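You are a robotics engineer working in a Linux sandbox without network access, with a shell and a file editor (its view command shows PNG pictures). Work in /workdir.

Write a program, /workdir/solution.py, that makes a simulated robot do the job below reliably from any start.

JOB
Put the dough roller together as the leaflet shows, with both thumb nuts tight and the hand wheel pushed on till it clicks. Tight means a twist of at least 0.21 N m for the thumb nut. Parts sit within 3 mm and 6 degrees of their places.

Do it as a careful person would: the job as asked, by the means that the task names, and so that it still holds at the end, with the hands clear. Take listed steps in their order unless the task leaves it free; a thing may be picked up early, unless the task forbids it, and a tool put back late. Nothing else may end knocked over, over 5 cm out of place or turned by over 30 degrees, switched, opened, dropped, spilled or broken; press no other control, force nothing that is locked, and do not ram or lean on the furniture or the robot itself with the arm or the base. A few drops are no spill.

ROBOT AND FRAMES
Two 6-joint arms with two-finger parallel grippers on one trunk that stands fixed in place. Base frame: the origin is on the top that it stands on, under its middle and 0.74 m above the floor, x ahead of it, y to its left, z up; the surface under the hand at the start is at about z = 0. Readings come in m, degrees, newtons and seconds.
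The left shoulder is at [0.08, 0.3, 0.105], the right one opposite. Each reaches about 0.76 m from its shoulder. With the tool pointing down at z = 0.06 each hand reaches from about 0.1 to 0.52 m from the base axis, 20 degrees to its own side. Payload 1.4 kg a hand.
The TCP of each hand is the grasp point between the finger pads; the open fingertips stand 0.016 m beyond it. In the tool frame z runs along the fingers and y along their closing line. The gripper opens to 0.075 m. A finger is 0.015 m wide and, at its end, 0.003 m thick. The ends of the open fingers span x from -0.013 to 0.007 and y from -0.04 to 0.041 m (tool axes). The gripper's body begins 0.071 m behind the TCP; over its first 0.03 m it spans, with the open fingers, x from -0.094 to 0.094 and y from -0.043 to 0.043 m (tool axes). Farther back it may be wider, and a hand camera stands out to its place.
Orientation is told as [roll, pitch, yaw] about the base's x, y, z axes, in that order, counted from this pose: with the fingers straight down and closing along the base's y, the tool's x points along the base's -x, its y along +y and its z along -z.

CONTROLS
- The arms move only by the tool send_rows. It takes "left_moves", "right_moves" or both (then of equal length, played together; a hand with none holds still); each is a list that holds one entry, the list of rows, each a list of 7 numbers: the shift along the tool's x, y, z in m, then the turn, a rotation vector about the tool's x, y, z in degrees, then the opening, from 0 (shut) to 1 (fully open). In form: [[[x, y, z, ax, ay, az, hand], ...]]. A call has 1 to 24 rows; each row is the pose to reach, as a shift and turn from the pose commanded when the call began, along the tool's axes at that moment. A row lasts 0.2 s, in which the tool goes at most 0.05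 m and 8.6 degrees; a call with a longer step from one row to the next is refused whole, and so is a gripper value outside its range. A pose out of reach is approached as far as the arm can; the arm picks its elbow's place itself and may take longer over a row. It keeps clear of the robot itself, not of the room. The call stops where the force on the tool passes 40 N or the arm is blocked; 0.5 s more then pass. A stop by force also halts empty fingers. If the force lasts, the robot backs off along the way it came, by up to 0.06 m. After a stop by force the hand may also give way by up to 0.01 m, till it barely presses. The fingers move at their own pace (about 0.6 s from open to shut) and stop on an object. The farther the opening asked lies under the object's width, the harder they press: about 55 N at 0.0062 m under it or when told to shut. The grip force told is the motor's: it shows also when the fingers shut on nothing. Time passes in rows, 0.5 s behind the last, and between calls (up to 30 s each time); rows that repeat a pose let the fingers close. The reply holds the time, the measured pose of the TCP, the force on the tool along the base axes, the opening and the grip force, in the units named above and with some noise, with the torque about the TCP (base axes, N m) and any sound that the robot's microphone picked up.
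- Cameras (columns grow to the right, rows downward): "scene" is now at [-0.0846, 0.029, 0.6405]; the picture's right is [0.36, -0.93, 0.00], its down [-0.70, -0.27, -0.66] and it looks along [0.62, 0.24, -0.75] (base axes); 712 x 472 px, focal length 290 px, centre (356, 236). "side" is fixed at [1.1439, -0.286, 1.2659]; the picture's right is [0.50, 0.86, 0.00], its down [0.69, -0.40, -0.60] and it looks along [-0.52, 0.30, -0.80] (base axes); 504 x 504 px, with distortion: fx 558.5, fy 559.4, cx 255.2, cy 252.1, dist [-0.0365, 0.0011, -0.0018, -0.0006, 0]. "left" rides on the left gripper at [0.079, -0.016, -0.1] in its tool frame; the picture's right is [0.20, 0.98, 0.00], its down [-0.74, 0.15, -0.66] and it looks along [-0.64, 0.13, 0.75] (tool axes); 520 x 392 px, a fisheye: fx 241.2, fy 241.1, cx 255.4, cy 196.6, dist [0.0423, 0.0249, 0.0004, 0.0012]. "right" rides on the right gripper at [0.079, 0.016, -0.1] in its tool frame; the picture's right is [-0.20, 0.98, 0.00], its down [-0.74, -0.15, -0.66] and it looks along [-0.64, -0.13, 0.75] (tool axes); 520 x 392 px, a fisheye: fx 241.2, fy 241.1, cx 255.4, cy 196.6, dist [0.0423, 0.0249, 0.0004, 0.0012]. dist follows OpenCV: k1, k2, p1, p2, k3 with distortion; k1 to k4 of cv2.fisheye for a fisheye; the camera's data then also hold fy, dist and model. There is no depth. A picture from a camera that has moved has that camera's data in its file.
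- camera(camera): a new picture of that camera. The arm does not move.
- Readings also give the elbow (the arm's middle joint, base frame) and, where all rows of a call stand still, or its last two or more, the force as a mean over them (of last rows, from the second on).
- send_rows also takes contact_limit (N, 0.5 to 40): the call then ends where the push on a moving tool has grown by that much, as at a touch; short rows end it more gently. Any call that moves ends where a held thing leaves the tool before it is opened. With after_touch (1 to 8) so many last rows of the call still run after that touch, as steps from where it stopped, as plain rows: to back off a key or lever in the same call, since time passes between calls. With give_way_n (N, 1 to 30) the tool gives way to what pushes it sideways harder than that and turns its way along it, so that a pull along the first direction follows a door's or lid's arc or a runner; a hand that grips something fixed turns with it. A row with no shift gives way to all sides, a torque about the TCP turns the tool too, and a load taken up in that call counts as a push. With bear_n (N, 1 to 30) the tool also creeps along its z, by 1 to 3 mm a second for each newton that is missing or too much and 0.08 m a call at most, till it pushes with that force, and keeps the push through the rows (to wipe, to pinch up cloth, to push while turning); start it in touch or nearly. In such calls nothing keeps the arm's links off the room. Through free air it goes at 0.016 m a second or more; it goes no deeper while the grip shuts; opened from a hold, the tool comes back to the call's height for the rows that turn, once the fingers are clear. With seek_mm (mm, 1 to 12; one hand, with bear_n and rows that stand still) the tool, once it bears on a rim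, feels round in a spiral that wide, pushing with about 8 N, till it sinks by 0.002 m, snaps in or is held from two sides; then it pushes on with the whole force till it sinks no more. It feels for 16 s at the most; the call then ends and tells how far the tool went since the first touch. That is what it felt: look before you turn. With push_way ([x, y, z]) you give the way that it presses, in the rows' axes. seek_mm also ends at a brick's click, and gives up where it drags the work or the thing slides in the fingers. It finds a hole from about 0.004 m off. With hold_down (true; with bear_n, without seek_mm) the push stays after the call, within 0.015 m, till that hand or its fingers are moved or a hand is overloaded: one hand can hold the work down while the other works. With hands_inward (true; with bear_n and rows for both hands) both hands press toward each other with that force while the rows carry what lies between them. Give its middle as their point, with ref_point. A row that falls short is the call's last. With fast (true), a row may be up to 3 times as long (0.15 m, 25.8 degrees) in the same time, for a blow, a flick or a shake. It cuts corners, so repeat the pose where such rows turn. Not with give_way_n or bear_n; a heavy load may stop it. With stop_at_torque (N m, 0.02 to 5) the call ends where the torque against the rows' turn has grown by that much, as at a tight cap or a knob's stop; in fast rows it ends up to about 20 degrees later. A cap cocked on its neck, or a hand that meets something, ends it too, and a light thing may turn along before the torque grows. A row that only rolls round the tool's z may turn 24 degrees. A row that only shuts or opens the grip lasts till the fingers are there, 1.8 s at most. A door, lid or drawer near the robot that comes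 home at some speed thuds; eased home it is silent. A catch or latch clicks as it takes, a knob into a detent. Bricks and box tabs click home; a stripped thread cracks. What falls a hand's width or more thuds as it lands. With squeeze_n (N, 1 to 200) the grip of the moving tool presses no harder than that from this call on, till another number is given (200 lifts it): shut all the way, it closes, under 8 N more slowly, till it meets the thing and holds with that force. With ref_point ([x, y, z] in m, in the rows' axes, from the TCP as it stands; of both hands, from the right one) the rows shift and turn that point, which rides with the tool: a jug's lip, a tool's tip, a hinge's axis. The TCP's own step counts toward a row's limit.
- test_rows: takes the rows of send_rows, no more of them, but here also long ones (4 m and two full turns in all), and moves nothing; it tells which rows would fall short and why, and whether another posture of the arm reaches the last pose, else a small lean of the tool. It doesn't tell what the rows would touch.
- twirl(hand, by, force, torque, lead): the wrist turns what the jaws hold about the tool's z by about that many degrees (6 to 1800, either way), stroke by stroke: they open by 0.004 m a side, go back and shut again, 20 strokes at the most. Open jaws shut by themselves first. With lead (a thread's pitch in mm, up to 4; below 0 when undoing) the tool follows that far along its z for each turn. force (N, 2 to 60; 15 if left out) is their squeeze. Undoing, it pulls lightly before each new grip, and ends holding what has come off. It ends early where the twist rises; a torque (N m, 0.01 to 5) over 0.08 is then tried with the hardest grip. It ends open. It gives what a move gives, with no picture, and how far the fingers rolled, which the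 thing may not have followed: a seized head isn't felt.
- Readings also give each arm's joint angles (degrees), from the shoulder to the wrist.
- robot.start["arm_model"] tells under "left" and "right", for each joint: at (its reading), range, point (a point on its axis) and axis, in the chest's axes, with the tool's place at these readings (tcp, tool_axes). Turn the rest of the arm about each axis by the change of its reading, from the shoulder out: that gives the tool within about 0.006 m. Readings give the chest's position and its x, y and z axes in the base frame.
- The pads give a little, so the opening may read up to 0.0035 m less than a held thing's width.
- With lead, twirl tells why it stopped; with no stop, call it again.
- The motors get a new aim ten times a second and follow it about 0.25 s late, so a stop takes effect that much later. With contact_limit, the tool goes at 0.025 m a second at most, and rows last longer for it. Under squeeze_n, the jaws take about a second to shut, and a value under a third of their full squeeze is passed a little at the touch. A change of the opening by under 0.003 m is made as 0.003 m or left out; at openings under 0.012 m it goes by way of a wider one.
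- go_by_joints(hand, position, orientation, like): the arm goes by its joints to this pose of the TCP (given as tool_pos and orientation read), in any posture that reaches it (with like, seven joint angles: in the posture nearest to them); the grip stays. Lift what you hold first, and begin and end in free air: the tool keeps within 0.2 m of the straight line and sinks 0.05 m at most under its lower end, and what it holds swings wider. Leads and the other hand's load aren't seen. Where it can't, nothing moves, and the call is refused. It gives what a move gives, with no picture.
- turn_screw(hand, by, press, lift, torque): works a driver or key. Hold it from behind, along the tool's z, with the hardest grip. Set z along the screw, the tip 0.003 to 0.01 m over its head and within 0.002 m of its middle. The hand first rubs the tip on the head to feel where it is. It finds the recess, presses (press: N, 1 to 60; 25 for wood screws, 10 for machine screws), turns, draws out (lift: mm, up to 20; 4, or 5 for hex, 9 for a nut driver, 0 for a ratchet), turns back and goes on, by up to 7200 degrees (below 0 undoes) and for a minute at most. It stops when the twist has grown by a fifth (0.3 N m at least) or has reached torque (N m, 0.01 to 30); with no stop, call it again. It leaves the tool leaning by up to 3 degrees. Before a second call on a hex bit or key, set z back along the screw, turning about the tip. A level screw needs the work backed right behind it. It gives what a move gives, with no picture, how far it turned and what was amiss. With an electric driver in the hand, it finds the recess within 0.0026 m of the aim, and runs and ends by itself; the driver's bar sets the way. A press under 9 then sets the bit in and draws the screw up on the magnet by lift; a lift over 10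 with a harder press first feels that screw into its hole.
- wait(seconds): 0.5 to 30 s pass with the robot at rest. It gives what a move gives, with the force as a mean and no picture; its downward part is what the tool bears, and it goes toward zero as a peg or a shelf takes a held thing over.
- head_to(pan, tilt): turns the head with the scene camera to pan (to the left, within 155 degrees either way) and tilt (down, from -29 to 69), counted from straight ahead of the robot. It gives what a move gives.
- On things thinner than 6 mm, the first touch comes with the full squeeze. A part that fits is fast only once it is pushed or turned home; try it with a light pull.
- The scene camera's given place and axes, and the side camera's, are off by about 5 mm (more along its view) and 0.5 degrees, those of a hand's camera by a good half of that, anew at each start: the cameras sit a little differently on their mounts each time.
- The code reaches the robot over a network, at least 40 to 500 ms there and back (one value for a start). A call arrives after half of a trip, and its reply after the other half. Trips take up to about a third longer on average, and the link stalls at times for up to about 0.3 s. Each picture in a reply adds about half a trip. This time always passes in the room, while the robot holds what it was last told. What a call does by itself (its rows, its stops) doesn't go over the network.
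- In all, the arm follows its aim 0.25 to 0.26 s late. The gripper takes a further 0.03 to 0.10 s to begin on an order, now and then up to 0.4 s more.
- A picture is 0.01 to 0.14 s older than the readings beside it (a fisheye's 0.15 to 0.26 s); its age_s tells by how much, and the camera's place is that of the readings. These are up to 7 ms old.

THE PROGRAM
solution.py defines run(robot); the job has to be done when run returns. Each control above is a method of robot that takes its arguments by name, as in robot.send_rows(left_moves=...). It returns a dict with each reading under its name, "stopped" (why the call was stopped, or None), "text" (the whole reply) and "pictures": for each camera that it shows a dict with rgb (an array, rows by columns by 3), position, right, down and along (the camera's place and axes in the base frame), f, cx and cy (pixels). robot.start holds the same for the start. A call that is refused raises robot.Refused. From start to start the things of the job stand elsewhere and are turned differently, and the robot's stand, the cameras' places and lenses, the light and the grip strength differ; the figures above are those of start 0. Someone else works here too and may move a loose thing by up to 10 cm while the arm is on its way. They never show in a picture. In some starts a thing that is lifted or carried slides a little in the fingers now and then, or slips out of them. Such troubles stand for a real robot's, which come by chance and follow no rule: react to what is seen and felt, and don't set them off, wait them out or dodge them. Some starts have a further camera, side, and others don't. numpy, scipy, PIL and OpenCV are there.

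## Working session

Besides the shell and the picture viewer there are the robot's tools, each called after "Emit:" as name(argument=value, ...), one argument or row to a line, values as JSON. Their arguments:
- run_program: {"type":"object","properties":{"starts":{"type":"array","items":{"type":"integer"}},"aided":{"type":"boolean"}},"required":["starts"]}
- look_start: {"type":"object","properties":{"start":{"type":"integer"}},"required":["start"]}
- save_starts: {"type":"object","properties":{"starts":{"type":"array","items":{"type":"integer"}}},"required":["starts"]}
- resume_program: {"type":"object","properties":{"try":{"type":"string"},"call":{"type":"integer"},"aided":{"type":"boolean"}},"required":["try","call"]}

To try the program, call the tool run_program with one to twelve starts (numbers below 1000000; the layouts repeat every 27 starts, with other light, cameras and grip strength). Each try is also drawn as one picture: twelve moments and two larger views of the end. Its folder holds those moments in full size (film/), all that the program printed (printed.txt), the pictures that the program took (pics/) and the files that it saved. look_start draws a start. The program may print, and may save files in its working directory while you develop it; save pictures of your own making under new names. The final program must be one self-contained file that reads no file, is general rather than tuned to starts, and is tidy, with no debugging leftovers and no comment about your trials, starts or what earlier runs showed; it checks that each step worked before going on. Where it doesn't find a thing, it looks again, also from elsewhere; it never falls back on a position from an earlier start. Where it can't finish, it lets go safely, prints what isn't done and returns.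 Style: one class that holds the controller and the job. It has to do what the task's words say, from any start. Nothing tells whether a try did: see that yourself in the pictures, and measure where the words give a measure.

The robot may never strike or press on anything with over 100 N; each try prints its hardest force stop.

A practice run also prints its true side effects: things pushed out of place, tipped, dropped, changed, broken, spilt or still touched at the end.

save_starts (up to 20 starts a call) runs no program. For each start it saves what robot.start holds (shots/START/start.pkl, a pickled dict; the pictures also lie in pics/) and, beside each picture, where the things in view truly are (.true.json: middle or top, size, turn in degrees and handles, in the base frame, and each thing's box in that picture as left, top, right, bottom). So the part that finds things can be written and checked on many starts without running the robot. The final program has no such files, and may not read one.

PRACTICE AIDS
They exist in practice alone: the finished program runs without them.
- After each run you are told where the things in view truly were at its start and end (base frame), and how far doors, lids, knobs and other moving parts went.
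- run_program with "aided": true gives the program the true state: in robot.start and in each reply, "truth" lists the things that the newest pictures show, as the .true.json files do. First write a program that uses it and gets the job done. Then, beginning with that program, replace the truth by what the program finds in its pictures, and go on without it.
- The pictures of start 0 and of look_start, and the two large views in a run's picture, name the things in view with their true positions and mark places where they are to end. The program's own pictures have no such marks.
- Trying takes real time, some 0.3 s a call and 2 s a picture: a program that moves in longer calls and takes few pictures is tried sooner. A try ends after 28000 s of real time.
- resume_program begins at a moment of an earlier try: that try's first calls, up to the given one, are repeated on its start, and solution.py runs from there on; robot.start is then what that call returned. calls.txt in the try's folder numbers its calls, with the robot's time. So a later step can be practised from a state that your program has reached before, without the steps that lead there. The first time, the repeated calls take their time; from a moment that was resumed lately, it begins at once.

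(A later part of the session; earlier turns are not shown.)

```bash
cd /workdir && cat src/d_vision.py
```

```text
# ---------------------------------------------------------------- pictures

def ramp(value, zero, one):
    return np.clip((value - zero) / (one - zero), 0, 1)


def view_of(picture):
    """A picture made ready for fitting: its lens, its colours, and where it is usable."""
    rgb = picture["rgb"].astype(np.float32)
    axes = np.array([picture["right"], picture["down"], picture["along"]], float).T
    view = Record(pose=pose(rot(rotvec(axes)), picture["position"]), fisheye=picture.get("model") == "fisheye",
                  focal=np.array([picture["f"], picture.get("fy", picture["f"])]),
                  centre=np.array([picture["cx"], picture["cy"]]), dist=picture.get("dist"), rgb=picture["rgb"],
                  sees=lambda P: P[:, 2] > 0.02)
    view.colour = cv2.GaussianBlur(rgb @ np.float32([[1 / 3, 1.2, 0.5], [1 / 3, -1.2, 0.5], [1 / 3, 0, -1]]), (0, 0), 0.6)
    view.free = np.zeros(rgb.shape[:2], np.uint8)
    view.free[2:-2, 2:-2] = 1
    if view.fisheye:
        view.free[norm(np.indices(rgb.shape[:2]).T - view.centre[::-1], axis=-1).T > 285] = 0
    view.whole = view.free.copy()
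    return view


def tints_of(view):
    """For each tint, how much each pixel looks like it rather than like the wooden table."""
    rgb, usable = view.rgb.astype(np.float32), view.free > 0
    r, g, b = np.moveaxis(np.log(cv2.GaussianBlur(rgb, (0, 0), 0.8) + 25), -1, 0)
    light, red, yellow = (r + g + b) / 3, 1.6 * (r - g), 1.2 * ((r + g) / 2 - b)
    grey = usable & (np.abs(red) < 0.22) & (np.abs(yellow) < 0.25) & (light > 4.0)
    if grey.sum() > 500:
        red, yellow = red - np.percentile(red[grey], 20), yellow - np.percentile(yellow[grey], 15)
    wood = np.float32(usable & (light > 4.3) & (red > 0.15) & (red < 0.75) & (yellow > 0.17) & (yellow < 1.6 * red) & (yellow > 0.8 * red))
    wide = [cv2.GaussianBlur(cv2.resize(wood * a, None, fx=0.25, fy=0.25, interpolation=cv2.INTER_AREA), (0, 0), 5)
            + 0.01 * np.median(a[wood > 0] if wood.any() else a) for a in (light, red, yellow, 1 + 0 * light)]
    table = [cv2.resize(a / wide[3], rgb.shape[1::-1]) for a in wide[:3]]
    light, hue = light - table[0], (red + yellow) / np.maximum(table[1] + table[2], 0.3)
    tints = np.zeros((6,) + rgb.shape[:2], np.float32)
    tints[WHITE] = ramp(hue, 0.65, 0.35) * ramp(yellow, -0.25, -0.15) * ramp(light, -0.2, 0.1)
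    tints[RED] = ramp(red - table[1], 0.1, 0.35) * ramp(red - yellow, 0.05, 0.2)
    tints[BLUE] = ramp(yellow, -0.05, -0.2)
    tints[BLACK] = ramp(hue + 0.5 * np.minimum(light + 0.2, 0), 0.7, 0.4) * ramp(yellow, -0.25, -0.1) * ramp(light, 0.15, -0.15)
    shine = ramp(light, 0.08, 0.22) * ramp(hue + light, 0.55, 0.8)
    tints[BRASS] = np.maximum(ramp(yellow - table[2], 0.12, 0.3), shine) * ramp(hue, 0.15, 0.35) * ramp(red - yellow, 0.3, 0.15)
    return tints


def project(view, P):
    """Pixels of points in the camera's frame."""
    if not view.fisheye:
        return P[..., :2] / np.maximum(P[..., 2:], 1e-3) * view.focal + view.centre
    off = np.hypot(P[..., 0], P[..., 1]) + 1e-12
    angle = np.minimum(np.arctan2(off, P[..., 2]), 1.4)
    bent = angle * np.polyval([*view.dist[::-1], 1], angle * angle)
    return P[..., :2] * (bent / off)[..., None] * view.focal + view.centre


def sample(image, pixels):
    flat = pixels.astype(np.float32).reshape(len(pixels), -1, 2)
    return cv2.remap(image, flat, None, cv2.INTER_LINEAR).reshape(pixels.shape[:-1] + image.shape[2:])


def read(view, T, P):
    """The colours along a band of points on a thing at T (base frame), its mean tints, and whether all of it is seen."""
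    pixels = project(view, apply(inv(view.pose) @ T, P))
    return Record(colour=sample(view.colour, pixels).mean(1), tints=[sample(t, pixels).mean() for t in view.tints],
                  seen=sample(view.free, pixels).min() > 0)


def finger_lines(side, width):
    return (FINGERS + np.array([[Y], [-Y]]) * width / 2) * [1, side, 1]


def hide(view, P, border=2):
    """Marks the picture as unusable within the hull of these points (camera frame)."""
    hull = cv2.convexHull(np.int32(np.clip(project(view, P), -5000, 5000).round()))
    cv2.fillPoly(view.free, [hull], 0)
    cv2.polylines(view.free, [hull], True, 0, 2 * border)


def hide_hand(view, side, width, mount):
    share = np.linspace(0, 1, 5)[:, None, None]
    body = np.array([[8, -62, -68], [8, 0, -68], [8, 62, -68], [8, 62, -110], [8, -62, -110]]) / 1e3
    roots = [line[0] + np.array([[6, 0, 0], [-90, 0, 0], [6, -line[0, 1] * 1e3, 0], [-90, -line[0, 1] * 1e3, 0]]) / 1e3
             for line in finger_lines(side, width)]
    for corners in (*finger_lines(side, width), body, *roots):
        hide(view, apply(inv(mount), (corners * share + np.roll(corners, 1, 0) * (1 - share)).reshape(-1, 3)))


def hide_balls(view, balls):
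    """Marks the picture as unusable behind these balls (base frame)."""
    P = apply(inv(view.pose), balls[:, :3])
    for pixel, depth, radius in zip(project(view, P), P[:, 2], balls[:, 3]):
        if depth > 0.1 and norm(pixel) < 3000:
            cv2.circle(view.free, tuple(map(int, pixel)), int(1.15 * view.focal[0] * radius / depth + 4), 0, -1)


def past_fingers(P, eye, width):
    """Which points (tool frame) the hand's camera sees beside or before the fingers."""
    seen = P[:, 2] > -0.06
    for axis, level in ((0, 0.007), (1, width / 2), (1, -width / 2)):
        share = (level - eye[axis]) / (P[:, axis] - eye[axis] + 1e-12)
        x, y, z = (eye + share[:, None] * (P - eye)).T * 1e3
        thick = np.interp(-z, [-15, 12, 50], [3, 8, 24])
        inside = (z < 16) & (x < 7.5) & (x > np.interp(-z, [-16, 2, 33, 68], [-6, -22, -48, -82]))
        inside &= (np.abs(y) > 500 * width - 0.8) & (np.abs(y) < 500 * width + thick + 1)
        seen &= ~(inside & (share > 0) & (share < 1.004))
    return seen


def finger_edges(side, width):
    """Points on the fingers' outlines: place, tangent and weight, as edges_in gives them."""
    P, tangent = [], []
    for line, (k, count) in product(finger_lines(side, width), ((0, 5), (1, 20), (2, 10), (4, 14), (5, 10))):
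        P.append(line[k] + np.linspace(0.1, 0.9, count)[:, None] * (line[k + 1] - line[k]))
        tangent.append(np.tile(0.002 * unit(line[k + 1] - line[k]), (count, 1)))
    return np.vstack(P), np.vstack(tangent), np.ones(sum(map(len, P)))


def find_mount(view, side, width):
    """Where the hand's camera sits in the tool frame, from the fingers that it sees."""
    nominal = inv(np.diag([1, side, 1, 1]) @ MOUNT @ np.diag([side, 1, 1, 1]))
    edges = P, tangent, _ = finger_edges(side, width)
    pixels = project(view, apply(nominal, P))
    normals = unit(project(view, apply(nominal, P + 0.01 * tangent)) - pixels)[:, ::-1] * [1, -1]
    middles = pixels.reshape(2, -1, 2).mean(1).repeat(len(P) // 2, 0)
    normals *= np.sign(((pixels - middles) * normals).sum(1))[:, None]
    shifts = np.array(list(product(np.arange(-0.012, 0.0121, 0.0015), repeat=3)))
    pixels = project(view, apply(nominal, P + shifts[:, None]))
    light = np.log(cv2.GaussianBlur(view.colour[..., 0], (0, 0), 1.0) + 15)
    contrast = np.clip(sample(light, pixels + 2 * normals) - sample(light, pixels - 2 * normals), -0.3, 0.3).mean(1)
    found = align(view, edges, nominal @ shift(shifts[contrast.argmax()]), nominal, variance(3, 3, 3, 0.2, 0.2, 0.2), (3, 2, 2, 1.5))
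    return inv(found.pose), found.quality


def edges_in(view, shape, T, others=()):
    """The visible edge points of a shape at pose T; `others` are (shape, pose) that may hide them. Camera frame."""
    index, P, _ = seen_edges(shape, inv(T)[:3, 3])
    rays = apply(T, P)
    keep = np.flatnonzero((sample(view.free, project(view, rays)) > 0) & view.sees(rays)) if len(P) else index
    for other, where in others:
        back = inv(where)
        keep = keep[ray_hits(other, back[:3, 3], rays[keep] @ back[:3, :3].T).min(1) > 0.997]
    return P[keep], shape.tangent[index[keep]] * shape.step, shape.weight[index[keep]]


def match(view, pixels, normals, reach):
    """The offset along each normal to the likeliest edge in the picture, and how clear that edge is."""
    step = 0.5 if reach < 4 else 1.0
    across = np.arange(-reach - 1.5 * step - 0.5, reach + 1.5 * step + 0.51, step)
    along = np.multiply.outer([-1.0, 0, 1], normals[:, ::-1] * [1, -1]).swapaxes(0, 1)
    strip = sample(view.colour, pixels[:, None, None] + across[:, None, None] * normals[:, None, None] + along[:, None]).mean(2)
    k = round(1 / step)
    slope = norm(strip[:, k:] - strip[:, :-k], axis=-1) / (strip[..., 0].mean(1, keepdims=True) + 25)
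    across = (across[k:] + across[:-k]) / 2
    peak = (slope[:, 1:-1] >= slope[:, 2:]) & (slope[:, 1:-1] > slope[:, :-2])
    best = (peak * np.sqrt(np.minimum(slope[:, 1:-1], 0.2)) * np.exp(-(across[1:-1] / reach) ** 2)).argmax(1) + 1
    rows = np.arange(len(best))
    a, b, c = (slope[rows, best + k] for k in (-1, 0, 1))
    offset = across[best] + step * np.clip(0.5 * (a - c) / (a - 2 * b + c - 1e-9), -0.5, 0.5)
    return offset, ramp(b, 0.015, 0.075) * peak[rows, best - 1] * (sample(view.free, pixels + offset[:, None] * normals) > 0)


def align(view, edges, T, prior, spread, reaches):
    """Moves pose T till the edge points lie on the picture's edges. `spread` is the prior's covariance.

    A seventh unknown lets the outline swell by a fraction of a pixel, as blur makes it do."""
    P, tangent, weight = edges
    if len(P) < 8:
        return Record(pose=T, quality=0.0, support=0.0, information=np.zeros((6, 6)))
    stiffness = np.eye(7) / 0.2 ** 2
    stiffness[:6, :6] = np.linalg.inv(spread)
    for reach in reaches:
        Q = apply(T, P)
        pixels = project(view, Q)
        run = (project(view, Q + 0.01 * tangent @ T[:3, :3].T) - pixels) * 100
        normals = unit(run)[:, ::-1] * [1, -1]
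        offset, clear = match(view, pixels, normals, reach)
        share = weight * np.minimum(1, norm(run, axis=1) / 2)
        slope = np.stack([((project(view, Q + 1e-5 * e) - pixels) * normals).sum(1) * 1e5 for e in T[:3, :3].T], 1)
        swell = (slope * (P - P.mean(0))).sum(1)
        J = np.column_stack([slope, np.cross(P, slope), unit(swell) * np.sqrt(len(P))])
        back, d = np.r_[gap(np.eye(4), inv(T) @ prior), 0], np.zeros(7)
        for scale in (0.6, 0.6, 0.25, 0.25, 0.25):
            trust = share * clear / (1 + ((offset - J @ d) / max(0.5, reach * scale)) ** 2) ** 2
            H = (J.T * trust) @ J
            d = np.linalg.solve(H + stiffness, J.T @ (trust * offset) + stiffness @ back)
        T = T @ twist(d[:6])
    support = (share * clear * (np.abs(offset - J @ d) < 0.8)).sum()
    return Record(pose=T, quality=support / share.sum(), support=support,
                  information=H[:6, :6] - np.outer(H[6, :6], H[6, :6]) / (H[6, 6] + stiffness[6, 6]))


def fit(view, shape, T, spread, others=(), prior=None, wide=False):
    prior = T if prior is None else prior
    for reaches in [(14, 10, 7)] * wide + [(4, 3, 3), (2, 2, 1.5)]:
        found = align(view, edges_in(view, shape, T, others), T, prior, spread, reaches)
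        T = found.pose
    return found


def agreement(view, shape, poses, depth):
    """For each pose (camera frame), how well the colours change across the shape's outline."""
    eyes = inv(poses)[:, :3, 3] - shape.centre
    _, first, group = np.unique(np.round(np.column_stack([4 * unit(eyes), 2 * np.log2(norm(eyes, axis=1))])),
                                axis=0, return_index=True, return_inverse=True)
    marks = np.float32([outline(shape, eye + shape.centre) for eye in eyes[first]])[group]
    poses, stack, score, usable = np.float32(poses), view.tints.reshape(6, -1), 0, True
    height, width = view.free.shape
    for way in (-1, 1):
        pixels = project(view, apply(poses, marks[..., :3] + way * depth * marks[..., 3:6]))
        cell = np.int32(np.clip(pixels[..., 1] + 0.5, 0, height - 1)) * width + np.int32(np.clip(pixels[..., 0] + 0.5, 0, width - 1))
        score, usable = score - way * stack[marks[..., 6].astype(int), cell], usable & (view.free.ravel()[cell] > 0)
    return (score * usable).sum(1) / np.maximum(usable.sum(1), 0.6 * usable.shape[1])


def climb(view, shape, poses, spread, rounds=5, count=300):
    """A random search round these poses (camera frame), narrowing as it goes. Gives the best and its score."""
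    random, root = np.random.default_rng(0), np.linalg.cholesky(spread + 1e-14 * np.eye(6))
    pixel = norm(apply(poses[0], shape.centre)) / view.focal[0]
    reach = np.sqrt(np.diag(spread)[:3].max() + np.diag(spread)[3:].max() * shape.extent.max() ** 2 / 2)
    for k in range(rounds):
        steps = random.normal(size=(count, 6)) @ root.T * 0.55 ** k
        poses = np.concatenate([poses, poses[np.arange(count) % len(poses)] @ pose(rot(steps[:, 3:]), steps[:, :3])])
        score = agreement(view, shape, poses, float(np.clip(reach * 0.55 ** k / 2, 1.5 * pixel, 0.008)))
        poses = poses[np.argsort(-score)[:8]]
    return poses[0], score.max()


def variance(*sigma):
    """A pose's covariance from its spread: three lengths in mm, three angles in degrees."""
    return np.diag(np.r_[np.array(sigma[:3]) / 1e3, rad(sigma[3:])] ** 2)


def spot(view, kind, centre, radius, count, allowed=None):
    """Looks for things of a kind that stand on the table round `centre`. Gives fits in the base frame, best first."""
    shape, rest, eye = SHAPES[kind], RESTS[kind], inv(view.pose)
    size = norm(shape.extent[:2])
    step = float(np.clip(size / 6, 0.005, 0.012))
    grid = np.array(list(product(np.arange(-radius, radius + step, step), repeat=2))) + centre[:2]
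    main = max(shape.solids, key=lambda s: (s.tint != PLAIN) * s.half.prod() * (norm(s.mid[:2]) < 0.02))
    grid = np.column_stack([grid, 0 * grid[:, 0] + apply(rest, main.mid)[2]])
    pixels = project(view, apply(eye, grid)).reshape(round(len(grid) ** 0.5), -1, 2)
    likely = np.where(sample(view.free, pixels) > 0, sample(view.tints[main.tint], pixels), size > 0.15).ravel() > 0.3
    grid = grid[likely | (kind in ("leaflet", "frame"))]
    grid = grid[allowed(grid)] if allowed and len(grid) else grid
    if not len(grid):
        return []
    period = PERIODS.get(kind, 2 * np.pi)
    yaws = np.arange(-period / 2, period / 2, min(1.6 * step / size, 0.5))
    pick = np.random.default_rng(0).permutation(len(grid) * len(yaws))[:30000]
    spots = np.column_stack([grid[pick // len(yaws), :2], yaws[pick % len(yaws)]])
    poses = eye @ planar(*spots.T) @ rest
    score = np.concatenate([agreement(view, shape, poses[k:k + 3000], min(0.8 * step, 0.008)) for k in range(0, len(poses), 3000)])
    turn = np.degrees(yaws[1] - yaws[0]) if len(yaws) > 1 else 0.1
    level = np.kron(np.eye(2), rest[:3, :3].T)
    found = []
    while len(found) < count and score.max() > 0.15:
        close = norm(spots[:, :2] - spots[score.argmax(), :2], axis=1) < max(0.03, 0.35 * size)
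        tries, left = [], np.where(close, score, -1)
        while len(tries) < 3 and left.max() > 0.65 * score.max():
            best = left.argmax()
            T, colour = climb(view, shape, poses[best:best + 1], level @ variance(*[step * 1e3] * 2, 1.5, 0, 0, turn) @ level.T, 4, 150)
            tries.append(fit(view, shape, T, level @ variance(5, 5, 2, 0.5, 0.5, 8) @ level.T))
            tries[-1].colour = colour
            left[np.abs(wrap(spots[:, 2] - spots[best, 2], period)) < 0.6] = -1
        found.append(max(tries, key=lambda f: f.quality + 2 * f.colour))
        found[-1].pose = view.pose @ found[-1].pose
        score[close] = -1
    return sorted(found, key=lambda f: -f.quality - f.colour)


def spot_tins(view, xs, ys):
    """Looks for tins by their edges alone, since they mirror the table's colour. Gives poses in the base frame."""
    shape, eye = SHAPES["tin"], view.pose[:3, 3]
    x, y = np.array(list(product(xs, ys))).T
    poses = inv(view.pose) @ planar(x, y, np.arctan2(y - eye[1], x - eye[0]))
    _, P, out = seen_edges(shape, inv(poses)[:, :3, 3].mean(0))
    inner, outer = (project(view, apply(poses, P + way * 0.005 * out)) for way in (-1, 1))
    a, b = sample(view.colour, inner), sample(view.colour, outer)
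    contrast = np.minimum(norm(a - b, axis=-1) / (a[..., 0] + b[..., 0] + 50), 0.1)
    score, found = (contrast * sample(view.free, inner) * sample(view.free, outer)).mean(1), []
    for _ in range(3):
        close = np.hypot(x - x[score.argmax()], y - y[score.argmax()]) < 0.1
        fits = [fit(view, shape, T, variance(10, 10, 2, 0.3, 0.3, 0.1)) for T in poses[np.argsort(-score * close)[:4]]]
        found.append(max(fits, key=lambda f: f.quality * f.support))
        score[close] = 0
    return [view.pose @ f.pose for f in found if f.quality > 0.42 and f.support > 70]
```

```bash
cd /workdir && cat src/g_job.py
```

```text
    # ------------------------------------------------------------ finding the parts

    def open_table(self, P, nearest=0.07):
        """Which places may hold a loose part."""
        free = (np.abs(apply(inv(self.frame), P)[:, :2]) > [0.104, 0.14]).any(1) & (norm(P[:, :2], axis=1) > 0.07)
        reach = np.min([norm((P - arm_base(arm.side))[:, :2], axis=1) for arm in self.arms], 0)
        for shape, T in self.fixtures:
            if shape is SHAPES["leaflet"]:
                free &= (apply(inv(T), P)[:, 0] < 0) | (np.abs(apply(inv(T), P)[:, 1]) > 0.212)
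        return free & (reach > nearest) & (reach < 0.8)

    def forget(self, thing):
        self.things = [t for t in self.things if t is not thing]

    def missing(self, family):
        return sum(len(seats) for kind, seats in STEPS if kind in family) - sum(t.kind in family for t in self.things + self.fitted)

    def identify(self, view, family, T):
        """Which of two look-alikes stands at a pose, and which way round. The kind is None if the view doesn't tell."""
        if len(family) == 1:
            return family[0], T
        across = np.linspace(-1, 1, 21)[:, None, None]
        if family == ROLLERS:
            gear = 0.021 * (np.sin(across) * X + np.cos(across) * Z) + 0.1385 * Y
            ends = [read(view, T @ turn, gear) for turn in HALF_TURN]
            dark = [end.tints[BLACK] - end.colour[:, 0].mean() / 200 if end.seen else -0.3 for end in ends]
            if abs(dark[0] - dark[1]) < 0.15:
                return None, T
            T = T @ HALF_TURN[np.argmax(dark)]
            line = read(view, T, 0.013 * across * X + np.outer([-0.144, -0.148, -0.152], Y))
        else:
            line = read(view, T, 0.0095 * across * X + np.outer([-0.004, 0, 0.004], Y) + 0.02 * Z)
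        striped = norm(np.ptp(line.colour, axis=0)) > 0.25 * (line.colour[:, 0].mean() + 25)
        wanted = [kind for kind in family if self.missing([kind]) > 0]
        return family[1 - striped] if line.seen else wanted[0] if len(wanted) == 1 else None, T

    def survey(self, view, centre=(0.3, 0.1), radius=0.7):
        """Adds the loose parts that this view shows and that aren't known yet."""
        for shape, T in self.fixtures[:1]:
            for solid in shape.solids[1:]:
                hide(view, apply(inv(view.pose) @ T, solid.mid + solid.half * list(product((-1, 1), repeat=3))), 1)
        for family in FAMILIES:
            if self.missing(family) <= 0:
                continue
            for found in spot(view, family[0], np.array(centre), radius, len(family) * 2 + 2, self.open_table):
                P = apply(found.pose, SHAPES[family[0]].P[::10])
                taken = room_for(P[None], 0.0, self.obstacles())[0] < 0.002
                known = any(kind in family and norm(place - found.pose[:3, 3]) < 0.02 for kind, place in self.mistaken)
                if self.missing(family) > 0 and not taken and not known and found.quality > 0.65 and found.colour > 0.5:
                    kind, T = self.identify(view, family, found.pose)
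                    if kind:
                        self.things.append(Record(kind=kind, pose=T))

    def search(self, kinds):
        """Looks about, with the head and then with the hands, till all loose parts of these kinds are known."""
        left, right = self.arms
        for pan, heading in ((15, 145), (-35, 145), (35, -80)):
            if self.missing(kinds) > 0:
                self.travel(right, rad([-130, 20, 62, 80, 0, 0]))
                self.travel(left, rad([heading, 45, 25, 80, 0, 0]))
                self.survey(self.scene_view(self.look_round(pan, 55)))
        for arm, heading in ((left, -40), (right, 20), (left, 45), (right, 65), (left, -85), (left, 0), (left, 85), (right, -10)):
            if not any(t.kind in kinds for t in self.things):
                self.travel(arm, self.parked(arm, heading * arm.side))
                self.survey(self.look(arm))
        if not any(t.kind in kinds for t in self.things):
            raise Trouble(f"no {kinds[0]} was found")

    def confirm(self, arm, view, thing):
        """Finds a loose part anew from close by; it may have been moved, or mistaken."""
        family = next(f for f in FAMILIES if thing.kind in f)
        shape, level = SHAPES[thing.kind], np.kron(np.eye(2), thing.pose[:3, :3].T)
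        doubt = level @ variance(7, 7, 0.7, 0.3, 0.3, 5) @ level.T
        seen = self.sight(arm, view, shape, thing.pose, doubt)
        if seen is None:
            self.forget(thing)
            return False
        thing.pose = seen
        if family != ROLLERS:
            self.forget(thing)
            thing.kind = self.identify(view, family, seen)[0] or thing.kind
            self.things.append(thing)
        return True

    # ------------------------------------------------------------ planning

    def ease(self, arm, tools):
        """How well each tool pose suits the joints: 0 at best, and -inf if it can't be reached."""
        q = self.posture(arm, tools)
        slack = np.nan_to_num(np.minimum(q - LOW, HIGH - q).min(-1), nan=-1)
        return np.where(slack > rad(2), -ramp(slack, rad(10), rad(2)) ** 2, -np.inf)

    def merit(self, arm, tools, width, thing):
        """The same, with the room round the hand."""
        merit = self.ease(arm, tools)
        able = np.isfinite(merit)
        if able.any():
            room = self.room(arm, self.posture(arm, tools[able]), width, thing)
            merit[able] += np.where(room > -TOUCH, -2 * ramp(room, 0.01, TOUCH) ** 2 - 3 * ramp(room, TOUCH, -TOUCH), -np.inf)
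        return merit

    def taking(self, arm, thing, T, skews=(0,)):
        """For each grasp of a part that stands at T: its merit, and how the tool has to stand in the part's frame.

        Fingers that come askew turn the part as they close."""
        how = HANDLING[thing.kind]
        tips = shift(apply(how.grasps, TIP[None])[:, 0])
        tools = tips @ turned(Z, skews)[:, None] @ inv(tips) @ how.grasps
        merit = sum(self.merit(arm, shift(rise * Z) @ T @ tools, how.gape, thing) for rise in (0, 0.045)) / 2
        merit -= np.abs(skews)[:, None] / 15
        return merit.max(0), tools[merit.argmax(0), np.arange(len(tips))]

    def release(self, arm, thing, seats, grasps):
        """How far short of its seat a part has to be let go with these grasps, and the merit of that."""
        how = HANDLING[thing.kind]
        falls = np.arange(0, how.fall + 1e-6, 0.003)
        merit = np.array([self.merit(arm, self.frame @ shift(fall * how.way) @ seats @ grasps, how.width + 0.005, thing) - 25 * fall
                          for fall in falls])
        return falls[merit.argmax(0)], merit.max(0)

    def giving(self, arm, thing, seat):
        """For each grasp, the best way round to put the part in, and its merit."""
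        how = HANDLING[thing.kind]
        seats = seat @ how.turns
        above = self.frame @ shift((how.above - 0.01) * how.way) @ seats[:, None] @ how.grasps
        merit = self.ease(arm, above) - how.turn_cost[:, None]
        turn, grasp = np.nonzero(merit >= np.maximum(np.sort(merit, 0)[-min(4, len(seats))], -99))
        merit[:] = -np.inf
        if len(turn):
            merit[turn, grasp] = (self.merit(arm, above[turn, grasp], how.width, thing) - how.turn_cost[turn]
                                  + self.release(arm, thing, seats[turn], how.grasps[grasp])[1])
        stretch = max(norm((apply(self.frame, seat[:3, 3]) - arm_base(arm.side))[:2]) - 0.49, 0)
        return seats[merit.argmax(0)], merit.max(0) - how.cost - stretch * (50 if thing.kind == "nut" else 15)

    def plan(self, thing, gives):
        """The best way to take a part: straight to its seat, or first to a place on the table where it can be."""
        how = HANDLING[thing.kind]
        takes, tools = zip(*[self.taking(arm, thing, thing.pose) for arm in self.arms])
        if np.max(takes - how.cost / 4) < -1.5:
            takes, tools = zip(*[self.taking(arm, thing, thing.pose, np.r_[0, how.skews, -how.skews]) for arm in self.arms])
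        direct = np.array([take + give for take, (_, give) in zip(takes, gives)])
        k, grasp = np.unravel_index(direct.argmax(), direct.shape)
        best = Record(merit=direct.max(), arm=self.arms[k], thing=thing, grasp=how.grasps[grasp], tool=tools[k][grasp],
                      seat=gives[k][0][grasp], stop=None)
        if best.merit > max(give.max() for _, give in gives) - 1.5 or thing.kind not in ("bearing", "block", "cap", "nut", "plate", "bridge"):
            return best
        spots = np.array(list(product(np.arange(0.12, 0.5, 0.04), np.arange(-0.3, 0.7, 0.04), np.arange(0, np.pi, np.pi / 8))))
        stops = planar(*spots[self.open_table(spots * [1, 1, 0], 0.18)].T)
        P = SHAPES[thing.kind].P
        room = room_for(apply(stops, P[::len(P) // 40]), 0.0, self.obstacles(thing), 0.04)
        stops, room = stops[room > 0.025], room[room > 0.025]

        def rated(merits):
            return np.array([[self.ease(arm, stops @ how.grasps[n]) + merit[n] for n in np.argsort(-merit)[:12]]
                             for arm, merit in zip(self.arms, merits)]).max((0, 1))

        firsts, seconds = [take - how.cost / 4 for take in takes], [give for _, give in gives]
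        rough = rated(firsts) + rated(seconds) + 20 * room - norm(stops[:, :3, 3] - self.frame[:3, 3] + 0.15 * X, axis=1)
        for stop in stops[np.argsort(-rough)[:12 * np.isfinite(rough).any()]]:
            there = np.array([self.taking(arm, thing, stop)[0] for arm in self.arms])
            first = there + firsts
            merit = first.max() + (there + seconds).max() - 1.5
            if merit > best.merit + 0.1:
                k, grasp = np.unravel_index(first.argmax(), first.shape)
                best = Record(merit=merit, arm=self.arms[k], thing=thing, grasp=how.grasps[grasp], tool=tools[k][grasp],
                              seat=None, stop=stop)
        return best
```

```bash
cd /workdir && cat src/h_work.py
```

```text
    # ------------------------------------------------------------ taking a part and putting it down

    def holding(self, arm):
        """Whether the fingers still have their part. One that is lost will be sought anew."""
        if arm.held and abs(arm.width - HANDLING[arm.held.kind].width) > 0.006:
            self.forget(arm.held)
            arm.held = None
        return arm.held is not None

    def pick(self, plan):
        arm, thing, kind, expected = plan.arm, plan.thing, plan.thing.kind, plan.thing.pose
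        arm.opening = FULL_OPENING
        self.travel(arm, self.posture(arm, shift(0.05 * Z) @ expected @ plan.grasp))
        view = self.look(arm)
        if not self.confirm(arm, view, thing):
            self.survey(view, expected[:3, 3], 0.15)
            return False
        grasp = thing.pose @ plan.grasp
        width = min(HANDLING[kind].width + 0.02, FULL_OPENING)
        if thing.kind != kind or not np.isfinite(self.merit(arm, grasp[None], width, thing)[0]):
            return False
        arm.opening = width
        for height, slack in ((0.02, 8), (0, 2)):
            self.glide(arm, shift(height * Z) @ grasp)
            self.trim(arm, shift(height * Z) @ grasp, TIP, variance(2.5, 2.5, slack, 1.5, 1.5, 2), 2)
        self.set_fingers(arm, 0)
        thing.grip = inv(plan.grasp @ twist(gap(np.eye(4), inv(grasp) @ self.tool(arm)) * [1, 0, 1, 0, 1, 0]))
        arm.held = thing
        self.holding(arm)
        self.rise(arm, 0.05)
        return self.holding(arm)

    def let_go(self, arm, way=Z):
        """Opens the fingers a little, and draws them off the part."""
        thing, arm.held = arm.held, None
        thing.pose = self.tool(arm) @ thing.grip
        self.relax(arm)
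        self.set_fingers(arm, HANDLING[thing.kind].width + 0.007)
        closing = self.tool(arm)[:3, 1]
        self.rise(arm, 0.05, unit(way - closing * (way @ closing)))

    def put_down(self, arm, stop):
        thing = arm.held
        self.travel(arm, self.posture(arm, shift(0.04 * Z) @ stop @ inv(thing.grip)))
        if self.holding(arm):
            self.sight_held(arm, self.look(arm))
            for height in (0.012, -0.012):
                self.glide(arm, shift(height * Z) @ stop @ inv(thing.grip), 0.2, free=False)
            self.let_go(arm)
            thing.pose = planar(*thing.pose[:2, 3], yaw_of(thing.pose))

    # ------------------------------------------------------------ putting a part in

    def tool_at(self, arm, seat, height):
        """Where the tool is when its part is that far from a seat."""
        return arm.frame @ shift(height * HANDLING[arm.held.kind].way) @ seat @ inv(arm.held.grip)

    def height(self, arm, seat):
        return (inv(arm.frame) @ self.tool(arm) @ arm.held.grip - seat)[:3, 3] @ HANDLING[arm.held.kind].way

    def swung(self, arm, q, height):
        """A posture raised by the shoulder alone, which leaves all other joints where friction holds them."""
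        return q + LIFT * height / (self.motion(arm, (self.tool(arm, q) @ arm.held.grip)[:3, 3], q)[2] @ LIFT)

    def line_up(self, arm, seat):
        """Brings the held part right above where it engages, by sight."""
        how = HANDLING[arm.held.kind]
        for _ in range(4):
            if not self.locate(arm):
                return False
            entry = self.posture(arm, self.tool_at(arm, seat, how.entry))
            if np.isnan(entry).any():
                return False
            hover = self.tool(arm, self.swung(arm, entry, 0.006)) if how.way[2] else self.tool_at(arm, seat, how.entry + 0.005)
            if self.height(arm, seat) > how.entry + 0.015:
                self.glide(arm, hover)
            elif not self.trim(arm, hover, arm.held.grip[:3, 3], how.tolerance):
                break
        return True

    def locate(self, arm):
        """Finds the frame and the held part in one picture. False if the part is gone."""
        view = self.look(arm)
        if self.holding(arm):
            self.sight_held(arm, view)
        self.sight_frame(arm, view)
        return arm.held is not None

    def let_down(self, arm, seat):
        """Lowers the part to where it may be let go. False if it doesn't go in."""
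        how = HANDLING[arm.held.kind]
        depth = how.entry - 0.016 - self.height(arm, seat)
        if how.way[2]:
            self.follow(arm, [self.swung(arm, arm.q, depth)], 0.15, free=False)
        else:
            self.glide(arm, shift(depth * arm.frame[:3, :3] @ how.way) @ self.tool(arm), 0.15, free=False)
        say("felt height %.1f" % (1e3 * self.height(arm, seat)), force(self, arm))
        if not self.locate(arm) or self.height(arm, seat) > how.entry - 0.0035:
            return False
        say("seen height %.1f" % (1e3 * self.height(arm, seat)))
        fall = self.release(arm, arm.held, seat[None], inv(arm.held.grip)[None])[0][0]
        if arm.held.kind != "nut" and self.height(arm, seat) > fall + 0.002:
            self.glide(arm, self.tool_at(arm, seat, fall if fall else -0.005), 0.2, free=False)
        return True

    def inspect(self, arm, thing):
        """How far a fitted part is from its seat, by sight; None if it isn't seen there."""
        view = self.look(arm)
        self.sight_frame(arm, view)
        expected = inv(view.pose) @ arm.frame @ inv(self.frame) @ thing.pose
        found = fit(view, SHAPES[thing.kind], expected, variance(2, 3, 4, 3, 3, 2), self.screens(arm, view, thing.pose))
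        return gap(view.pose @ expected, view.pose @ found.pose) if found.quality > 0.5 else None

    def put_in(self, arm, seat):
        thing = arm.held
        how = HANDLING[thing.kind]
        self.travel(arm, self.posture(arm, self.tool_at(arm, seat, how.above)))
        for nudge in (0, 0.0015, -0.0015, 0.003, -0.003):
            if not self.line_up(arm, shift(nudge * X) @ seat):
                return False
            if self.let_down(arm, seat):
                if thing.kind == "nut":
                    self.screw(arm, seat)
                elif thing.kind == "wheel" and METHOD(self) == 1:
                    self.snap(arm, seat)
                    self.let_go(arm, -self.tool(arm)[:3, 2])
                else:
                    self.let_go(arm, Z if how.way[2] else -self.tool(arm)[:3, 2])
                self.set_fingers(arm, FULL_OPENING)
                self.forget(thing)
                thing.pose = self.frame @ seat
                self.fitted.append(thing)
                self.inspect(arm, thing)
                if thing.kind == "wheel":
                    self.inspect(arm, next(t for t in self.fitted if t.kind == "drive roller"))
                    if METHOD(self) == 2:
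                        self.push_on(thing, seat)
                return True
            if not arm.held:
                return False
            self.glide(arm, self.tool_at(arm, seat, how.entry + 0.008))
        raise Trouble(f"the {thing.kind} doesn't go in")

    def press(self, arm, force, point):
        rest, bend = self.rest(arm, arm.q), self.bend(arm, arm.q, force, point)
        bend += np.clip(bend, -0.7 * PLAY, 0.7 * PLAY)
        before = self.tool(arm)
        self.play(arm, [rest + bend] * 4, 0.3)
        say("press", force.round(1), globals()["force"](self, arm), "aim", np.degrees(bend), "moved", gap(before, self.tool(arm)) * MMDEG)
        say(self.reply["text"][:60].replace("\n", " | "))
        self.play(arm, [self.rest(arm, arm.q)] * 2, 0.5)

    def snap(self, arm, seat):
        for force in (5, 10, 15, 20, 25, 30):
            self.press(arm, force * arm.frame[:3, 1], (self.tool(arm) @ arm.held.grip)[:3, 3])
            self.locate(arm)
            say("wheel at", gap(arm.frame @ seat, self.tool(arm) @ arm.held.grip) * MMDEG)
            if any("click" in t for t in LOG.texts):
                break

    def push_on(self, wheel, seat):
        dump(self, "push")
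        R = Rotation.from_euler("ZXY", [(a, -90 - b, 0) for a, b in product(range(-20, 21, 10), range(0, 31, 10))], degrees=True)
        R = (R.as_matrix()[:, None] @ turned(Z, range(0, 360, 30))[:, :3, :3]).reshape(-1, 3, 3)
        tools = pose(R, -0.009 * Y - R @ [0.001, 0, 0.016])
        centre = shift(seat[:3, 3])
        merit = [np.min([self.merit(arm, self.frame @ centre @ shift(-d * Y) @ tools, 0.022, None) for d in (0.004, 0.05)], 0) - 30 * (1 - R[:, 1, 2]) for arm in self.arms]
        k, n = np.unravel_index(np.argmax(merit), np.shape(merit))
        arm, tool = self.arms[k], tools[n]
        say("push with", arm.name, np.max(merit), tool[:3, :3])
        arm.opening = 0.022
        self.travel(arm, self.posture(arm, self.frame @ centre @ shift(-0.05 * Y) @ tool))
        for d in (0.03, 0.02):
            self.sight_frame(arm, self.look(arm))
            self.glide(arm, arm.frame @ centre @ shift(-d * Y) @ tool)
            self.trim(arm, arm.frame @ centre @ shift(-d * Y) @ tool, TIP, variance(1.5, 3, 1.5, 3, 3, 3))
        self.inspect(arm, wheel)
        self.glide(arm, arm.frame @ centre @ shift(0.005 * Y) @ tool, 0.15, free=False)
        for force in (5, 10, 15, 20, 25, 30):
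            self.press(arm, force * arm.frame[:3, 1], apply(self.tool(arm), TIP))
            self.inspect(arm, wheel)
            say("tool at", gap(arm.frame @ centre @ tool, self.tool(arm)) * MMDEG)
            if any("click" in t for t in LOG.texts):
                break
        self.rise(arm, 0.05, -self.frame[:3, 1])
        self.inspect(arm, wheel)

    def stroke(self, arm, nut, stud):
        """The longest clockwise run of grasps round a stud that the arm can follow."""
        best = []
        for lean in range(0, 51, 5):
            grasps = holds([NUT_RIM], np.arange(270, -270, -7.5), [lean], 0)[0]
            tools = shift([[0 * Z], [0.012 * Z]]) @ stud @ grasps
            fine = (self.ease(arm, tools) > -0.3).all(0)
            if fine.any():
                fine[fine] = (self.room(arm, self.posture(arm, tools[:, fine]), 0.046, nut) > TOUCH).all(0)
            for run in np.split(np.arange(len(fine)), np.flatnonzero(np.diff(fine)) + 1):
                run = run[max(len(run) - 22, 0) // 2:][:22]
                if fine[run[0]] and len(run) > len(best):
                    best = grasps[run]
        return best

    def screw(self, arm, seat):
        nut = arm.held
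        stud = shift(seat[:3, 3])
        grasps = self.stroke(arm, nut, self.frame @ stud)
        say("stroke", len(grasps) * 7.5, grasps[0][:3, 2], np.degrees(self.posture(arm, self.frame @ stud @ grasps[[0, -1]])))
        dump(self, "screw")
        here = self.tool(arm) @ nut.grip
        tools = shift(here[:3, 3]) @ turned(Z, np.arange(-7.5, -121, -7.5)) @ shift(-here[:3, 3] - 0.003 * Z) @ self.tool(arm)
        tools = tools[np.cumprod(np.isfinite(self.merit(arm, tools, 0.034, nut))) > 0]
        say("first turn", len(tools) * 7.5)
        if len(tools):
            self.follow(arm, self.posture(arm, tools), free=False)
        height = self.height(arm, seat)
        say("nut at", gap(arm.frame @ seat, self.tool(arm) @ arm.held.grip) * MMDEG, force(self, arm))
        nut.pose, arm.held = self.tool(arm) @ nut.grip, None
        self.relax(arm)
        self.set_fingers(arm, 0.048)
        tight = 0
        for k in range(40):
            path = self.posture(arm, arm.frame @ shift(height * Z) @ stud @ grasps)
            self.follow(arm, path[np.abs(path - arm.q).max(1).argmin()::-1])
            if k % 3 == 0 or tight:
                view = self.look(arm)
                self.sight_frame(arm, view)
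                expected = inv(view.pose) @ arm.frame @ shift(height * Z) @ stud
                found = fit(view, SHAPES["nut"], expected, variance(0.7, 0.7, 3, 0.5, 0.5, 0.1), self.screens(arm, view, nut.pose), wide=True)
                overlay(view, SHAPES["nut"], found.pose, 1)
                seen = gap(arm.frame @ stud, view.pose @ found.pose)
                say("nut seen q %.2f" % found.quality, seen * MMDEG, "expected %.1f" % (height * 1e3), "tool off", gap(arm.frame @ shift(seen[2] * Z) @ stud @ grasps[0], self.tool(arm)) * MMDEG)
                height = max(seen[2], 0)
            self.set_fingers(arm, 0.029 - 0.001 * max(tight - 1, 0))
            grip = self.reply[arm.name + "_grip_force"]
            path = self.posture(arm, arm.frame @ shift((height - 0.001) * Z) @ stud @ grasps[1:])
            self.follow(arm, path, free=False, relax=False)
            torque = self.reply[arm.name + "_torque"]
            say("turned", k, gap(arm.frame @ shift(height * Z) @ stud @ grasps[-1], self.tool(arm)) * MMDEG, force(self, arm), grip, torque, np.degrees(arm.aim - arm.q))
            tight += abs(torque[2]) > 0.22 and height < 0.003
            self.relax(arm)
            self.set_fingers(arm, 0.048)
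            height = max(height - 0.00125 * len(grasps) * 7.5 / 360, 0)
            if tight > 4 or any("crack" in t for t in LOG.texts):
                break
        self.rise(arm, 0.05)

    # ------------------------------------------------------------ the job

    def find_frame(self, picture):
        view = self.scene_view(picture)
        for found in spot(view, "frame", np.array([0.38, 0.12]), 0.25, 2)[:1]:
            if found.quality > 0.65:
                self.frame = planar(*found.pose[:2, 3], wrap(yaw_of(found.pose), np.pi))
                self.fixtures = [(SHAPES["frame"], self.frame), (shape_of([rod(2, 0, 0, 45, 0, 650)], 0.05), np.eye(4))]

    def find_leaflet(self, view):
        for found in spot(view, "leaflet", apply(self.frame, [0.15, 0.15, 0]), 0.15, 3):
            if abs(wrap(yaw_of(found.pose) - yaw_of(self.frame))) < 0.5:
                self.fixtures.append((SHAPES["leaflet"], found.pose))
                return

    def get_ready(self):
        """Finds the frame, learns where the hands' cameras sit, and lifts the hands clear."""
        pictures = self.robot.start["pictures"]
        self.find_frame(pictures["scene"])
        for pan in (0, 40, -30):
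            if self.frame is None:
                self.find_frame(self.look_round(pan, 50))
        if self.frame is None:
            raise Trouble("the roller's frame wasn't found")
        self.find_leaflet(self.scene_view(pictures["scene"]))
        for arm in self.arms:
            arm.mount, arm.frame = find_mount(view_of(pictures[arm.name]), arm.side, arm.width)[0], self.frame
            self.sight_frame(arm, self.hand_view(arm, pictures[arm.name]))
            self.anchor(arm)
        self.search([kind for kind, _ in STEPS])

    def fit_part(self, kind, seat):
        for _ in range(10):
            if not any(t.kind == kind for t in self.things):
                self.search([kind])
            things = [t for t in self.things if t.kind == kind]
            gives = [self.giving(arm, things[0], seat) for arm in self.arms]
            plan = max((self.plan(thing, gives) for thing in things), key=lambda plan: plan.merit)
            if not np.isfinite(plan.merit):
                raise Trouble(f"the {kind} can't be reached")
            if not self.pick(plan):
                continue
            if plan.stop is not None:
                self.put_down(plan.arm, plan.stop)
            elif self.put_in(plan.arm, plan.seat):
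                return
        raise Trouble(f"the {kind} couldn't be put in")

    def work(self):
        self.get_ready()
        for kind, seats in STEPS:
            for seat in seats[sum(t.kind == kind for t in self.fitted):]:
                self.fit_part(kind, seat)


def run(robot):
    Assembler(robot).work()
```

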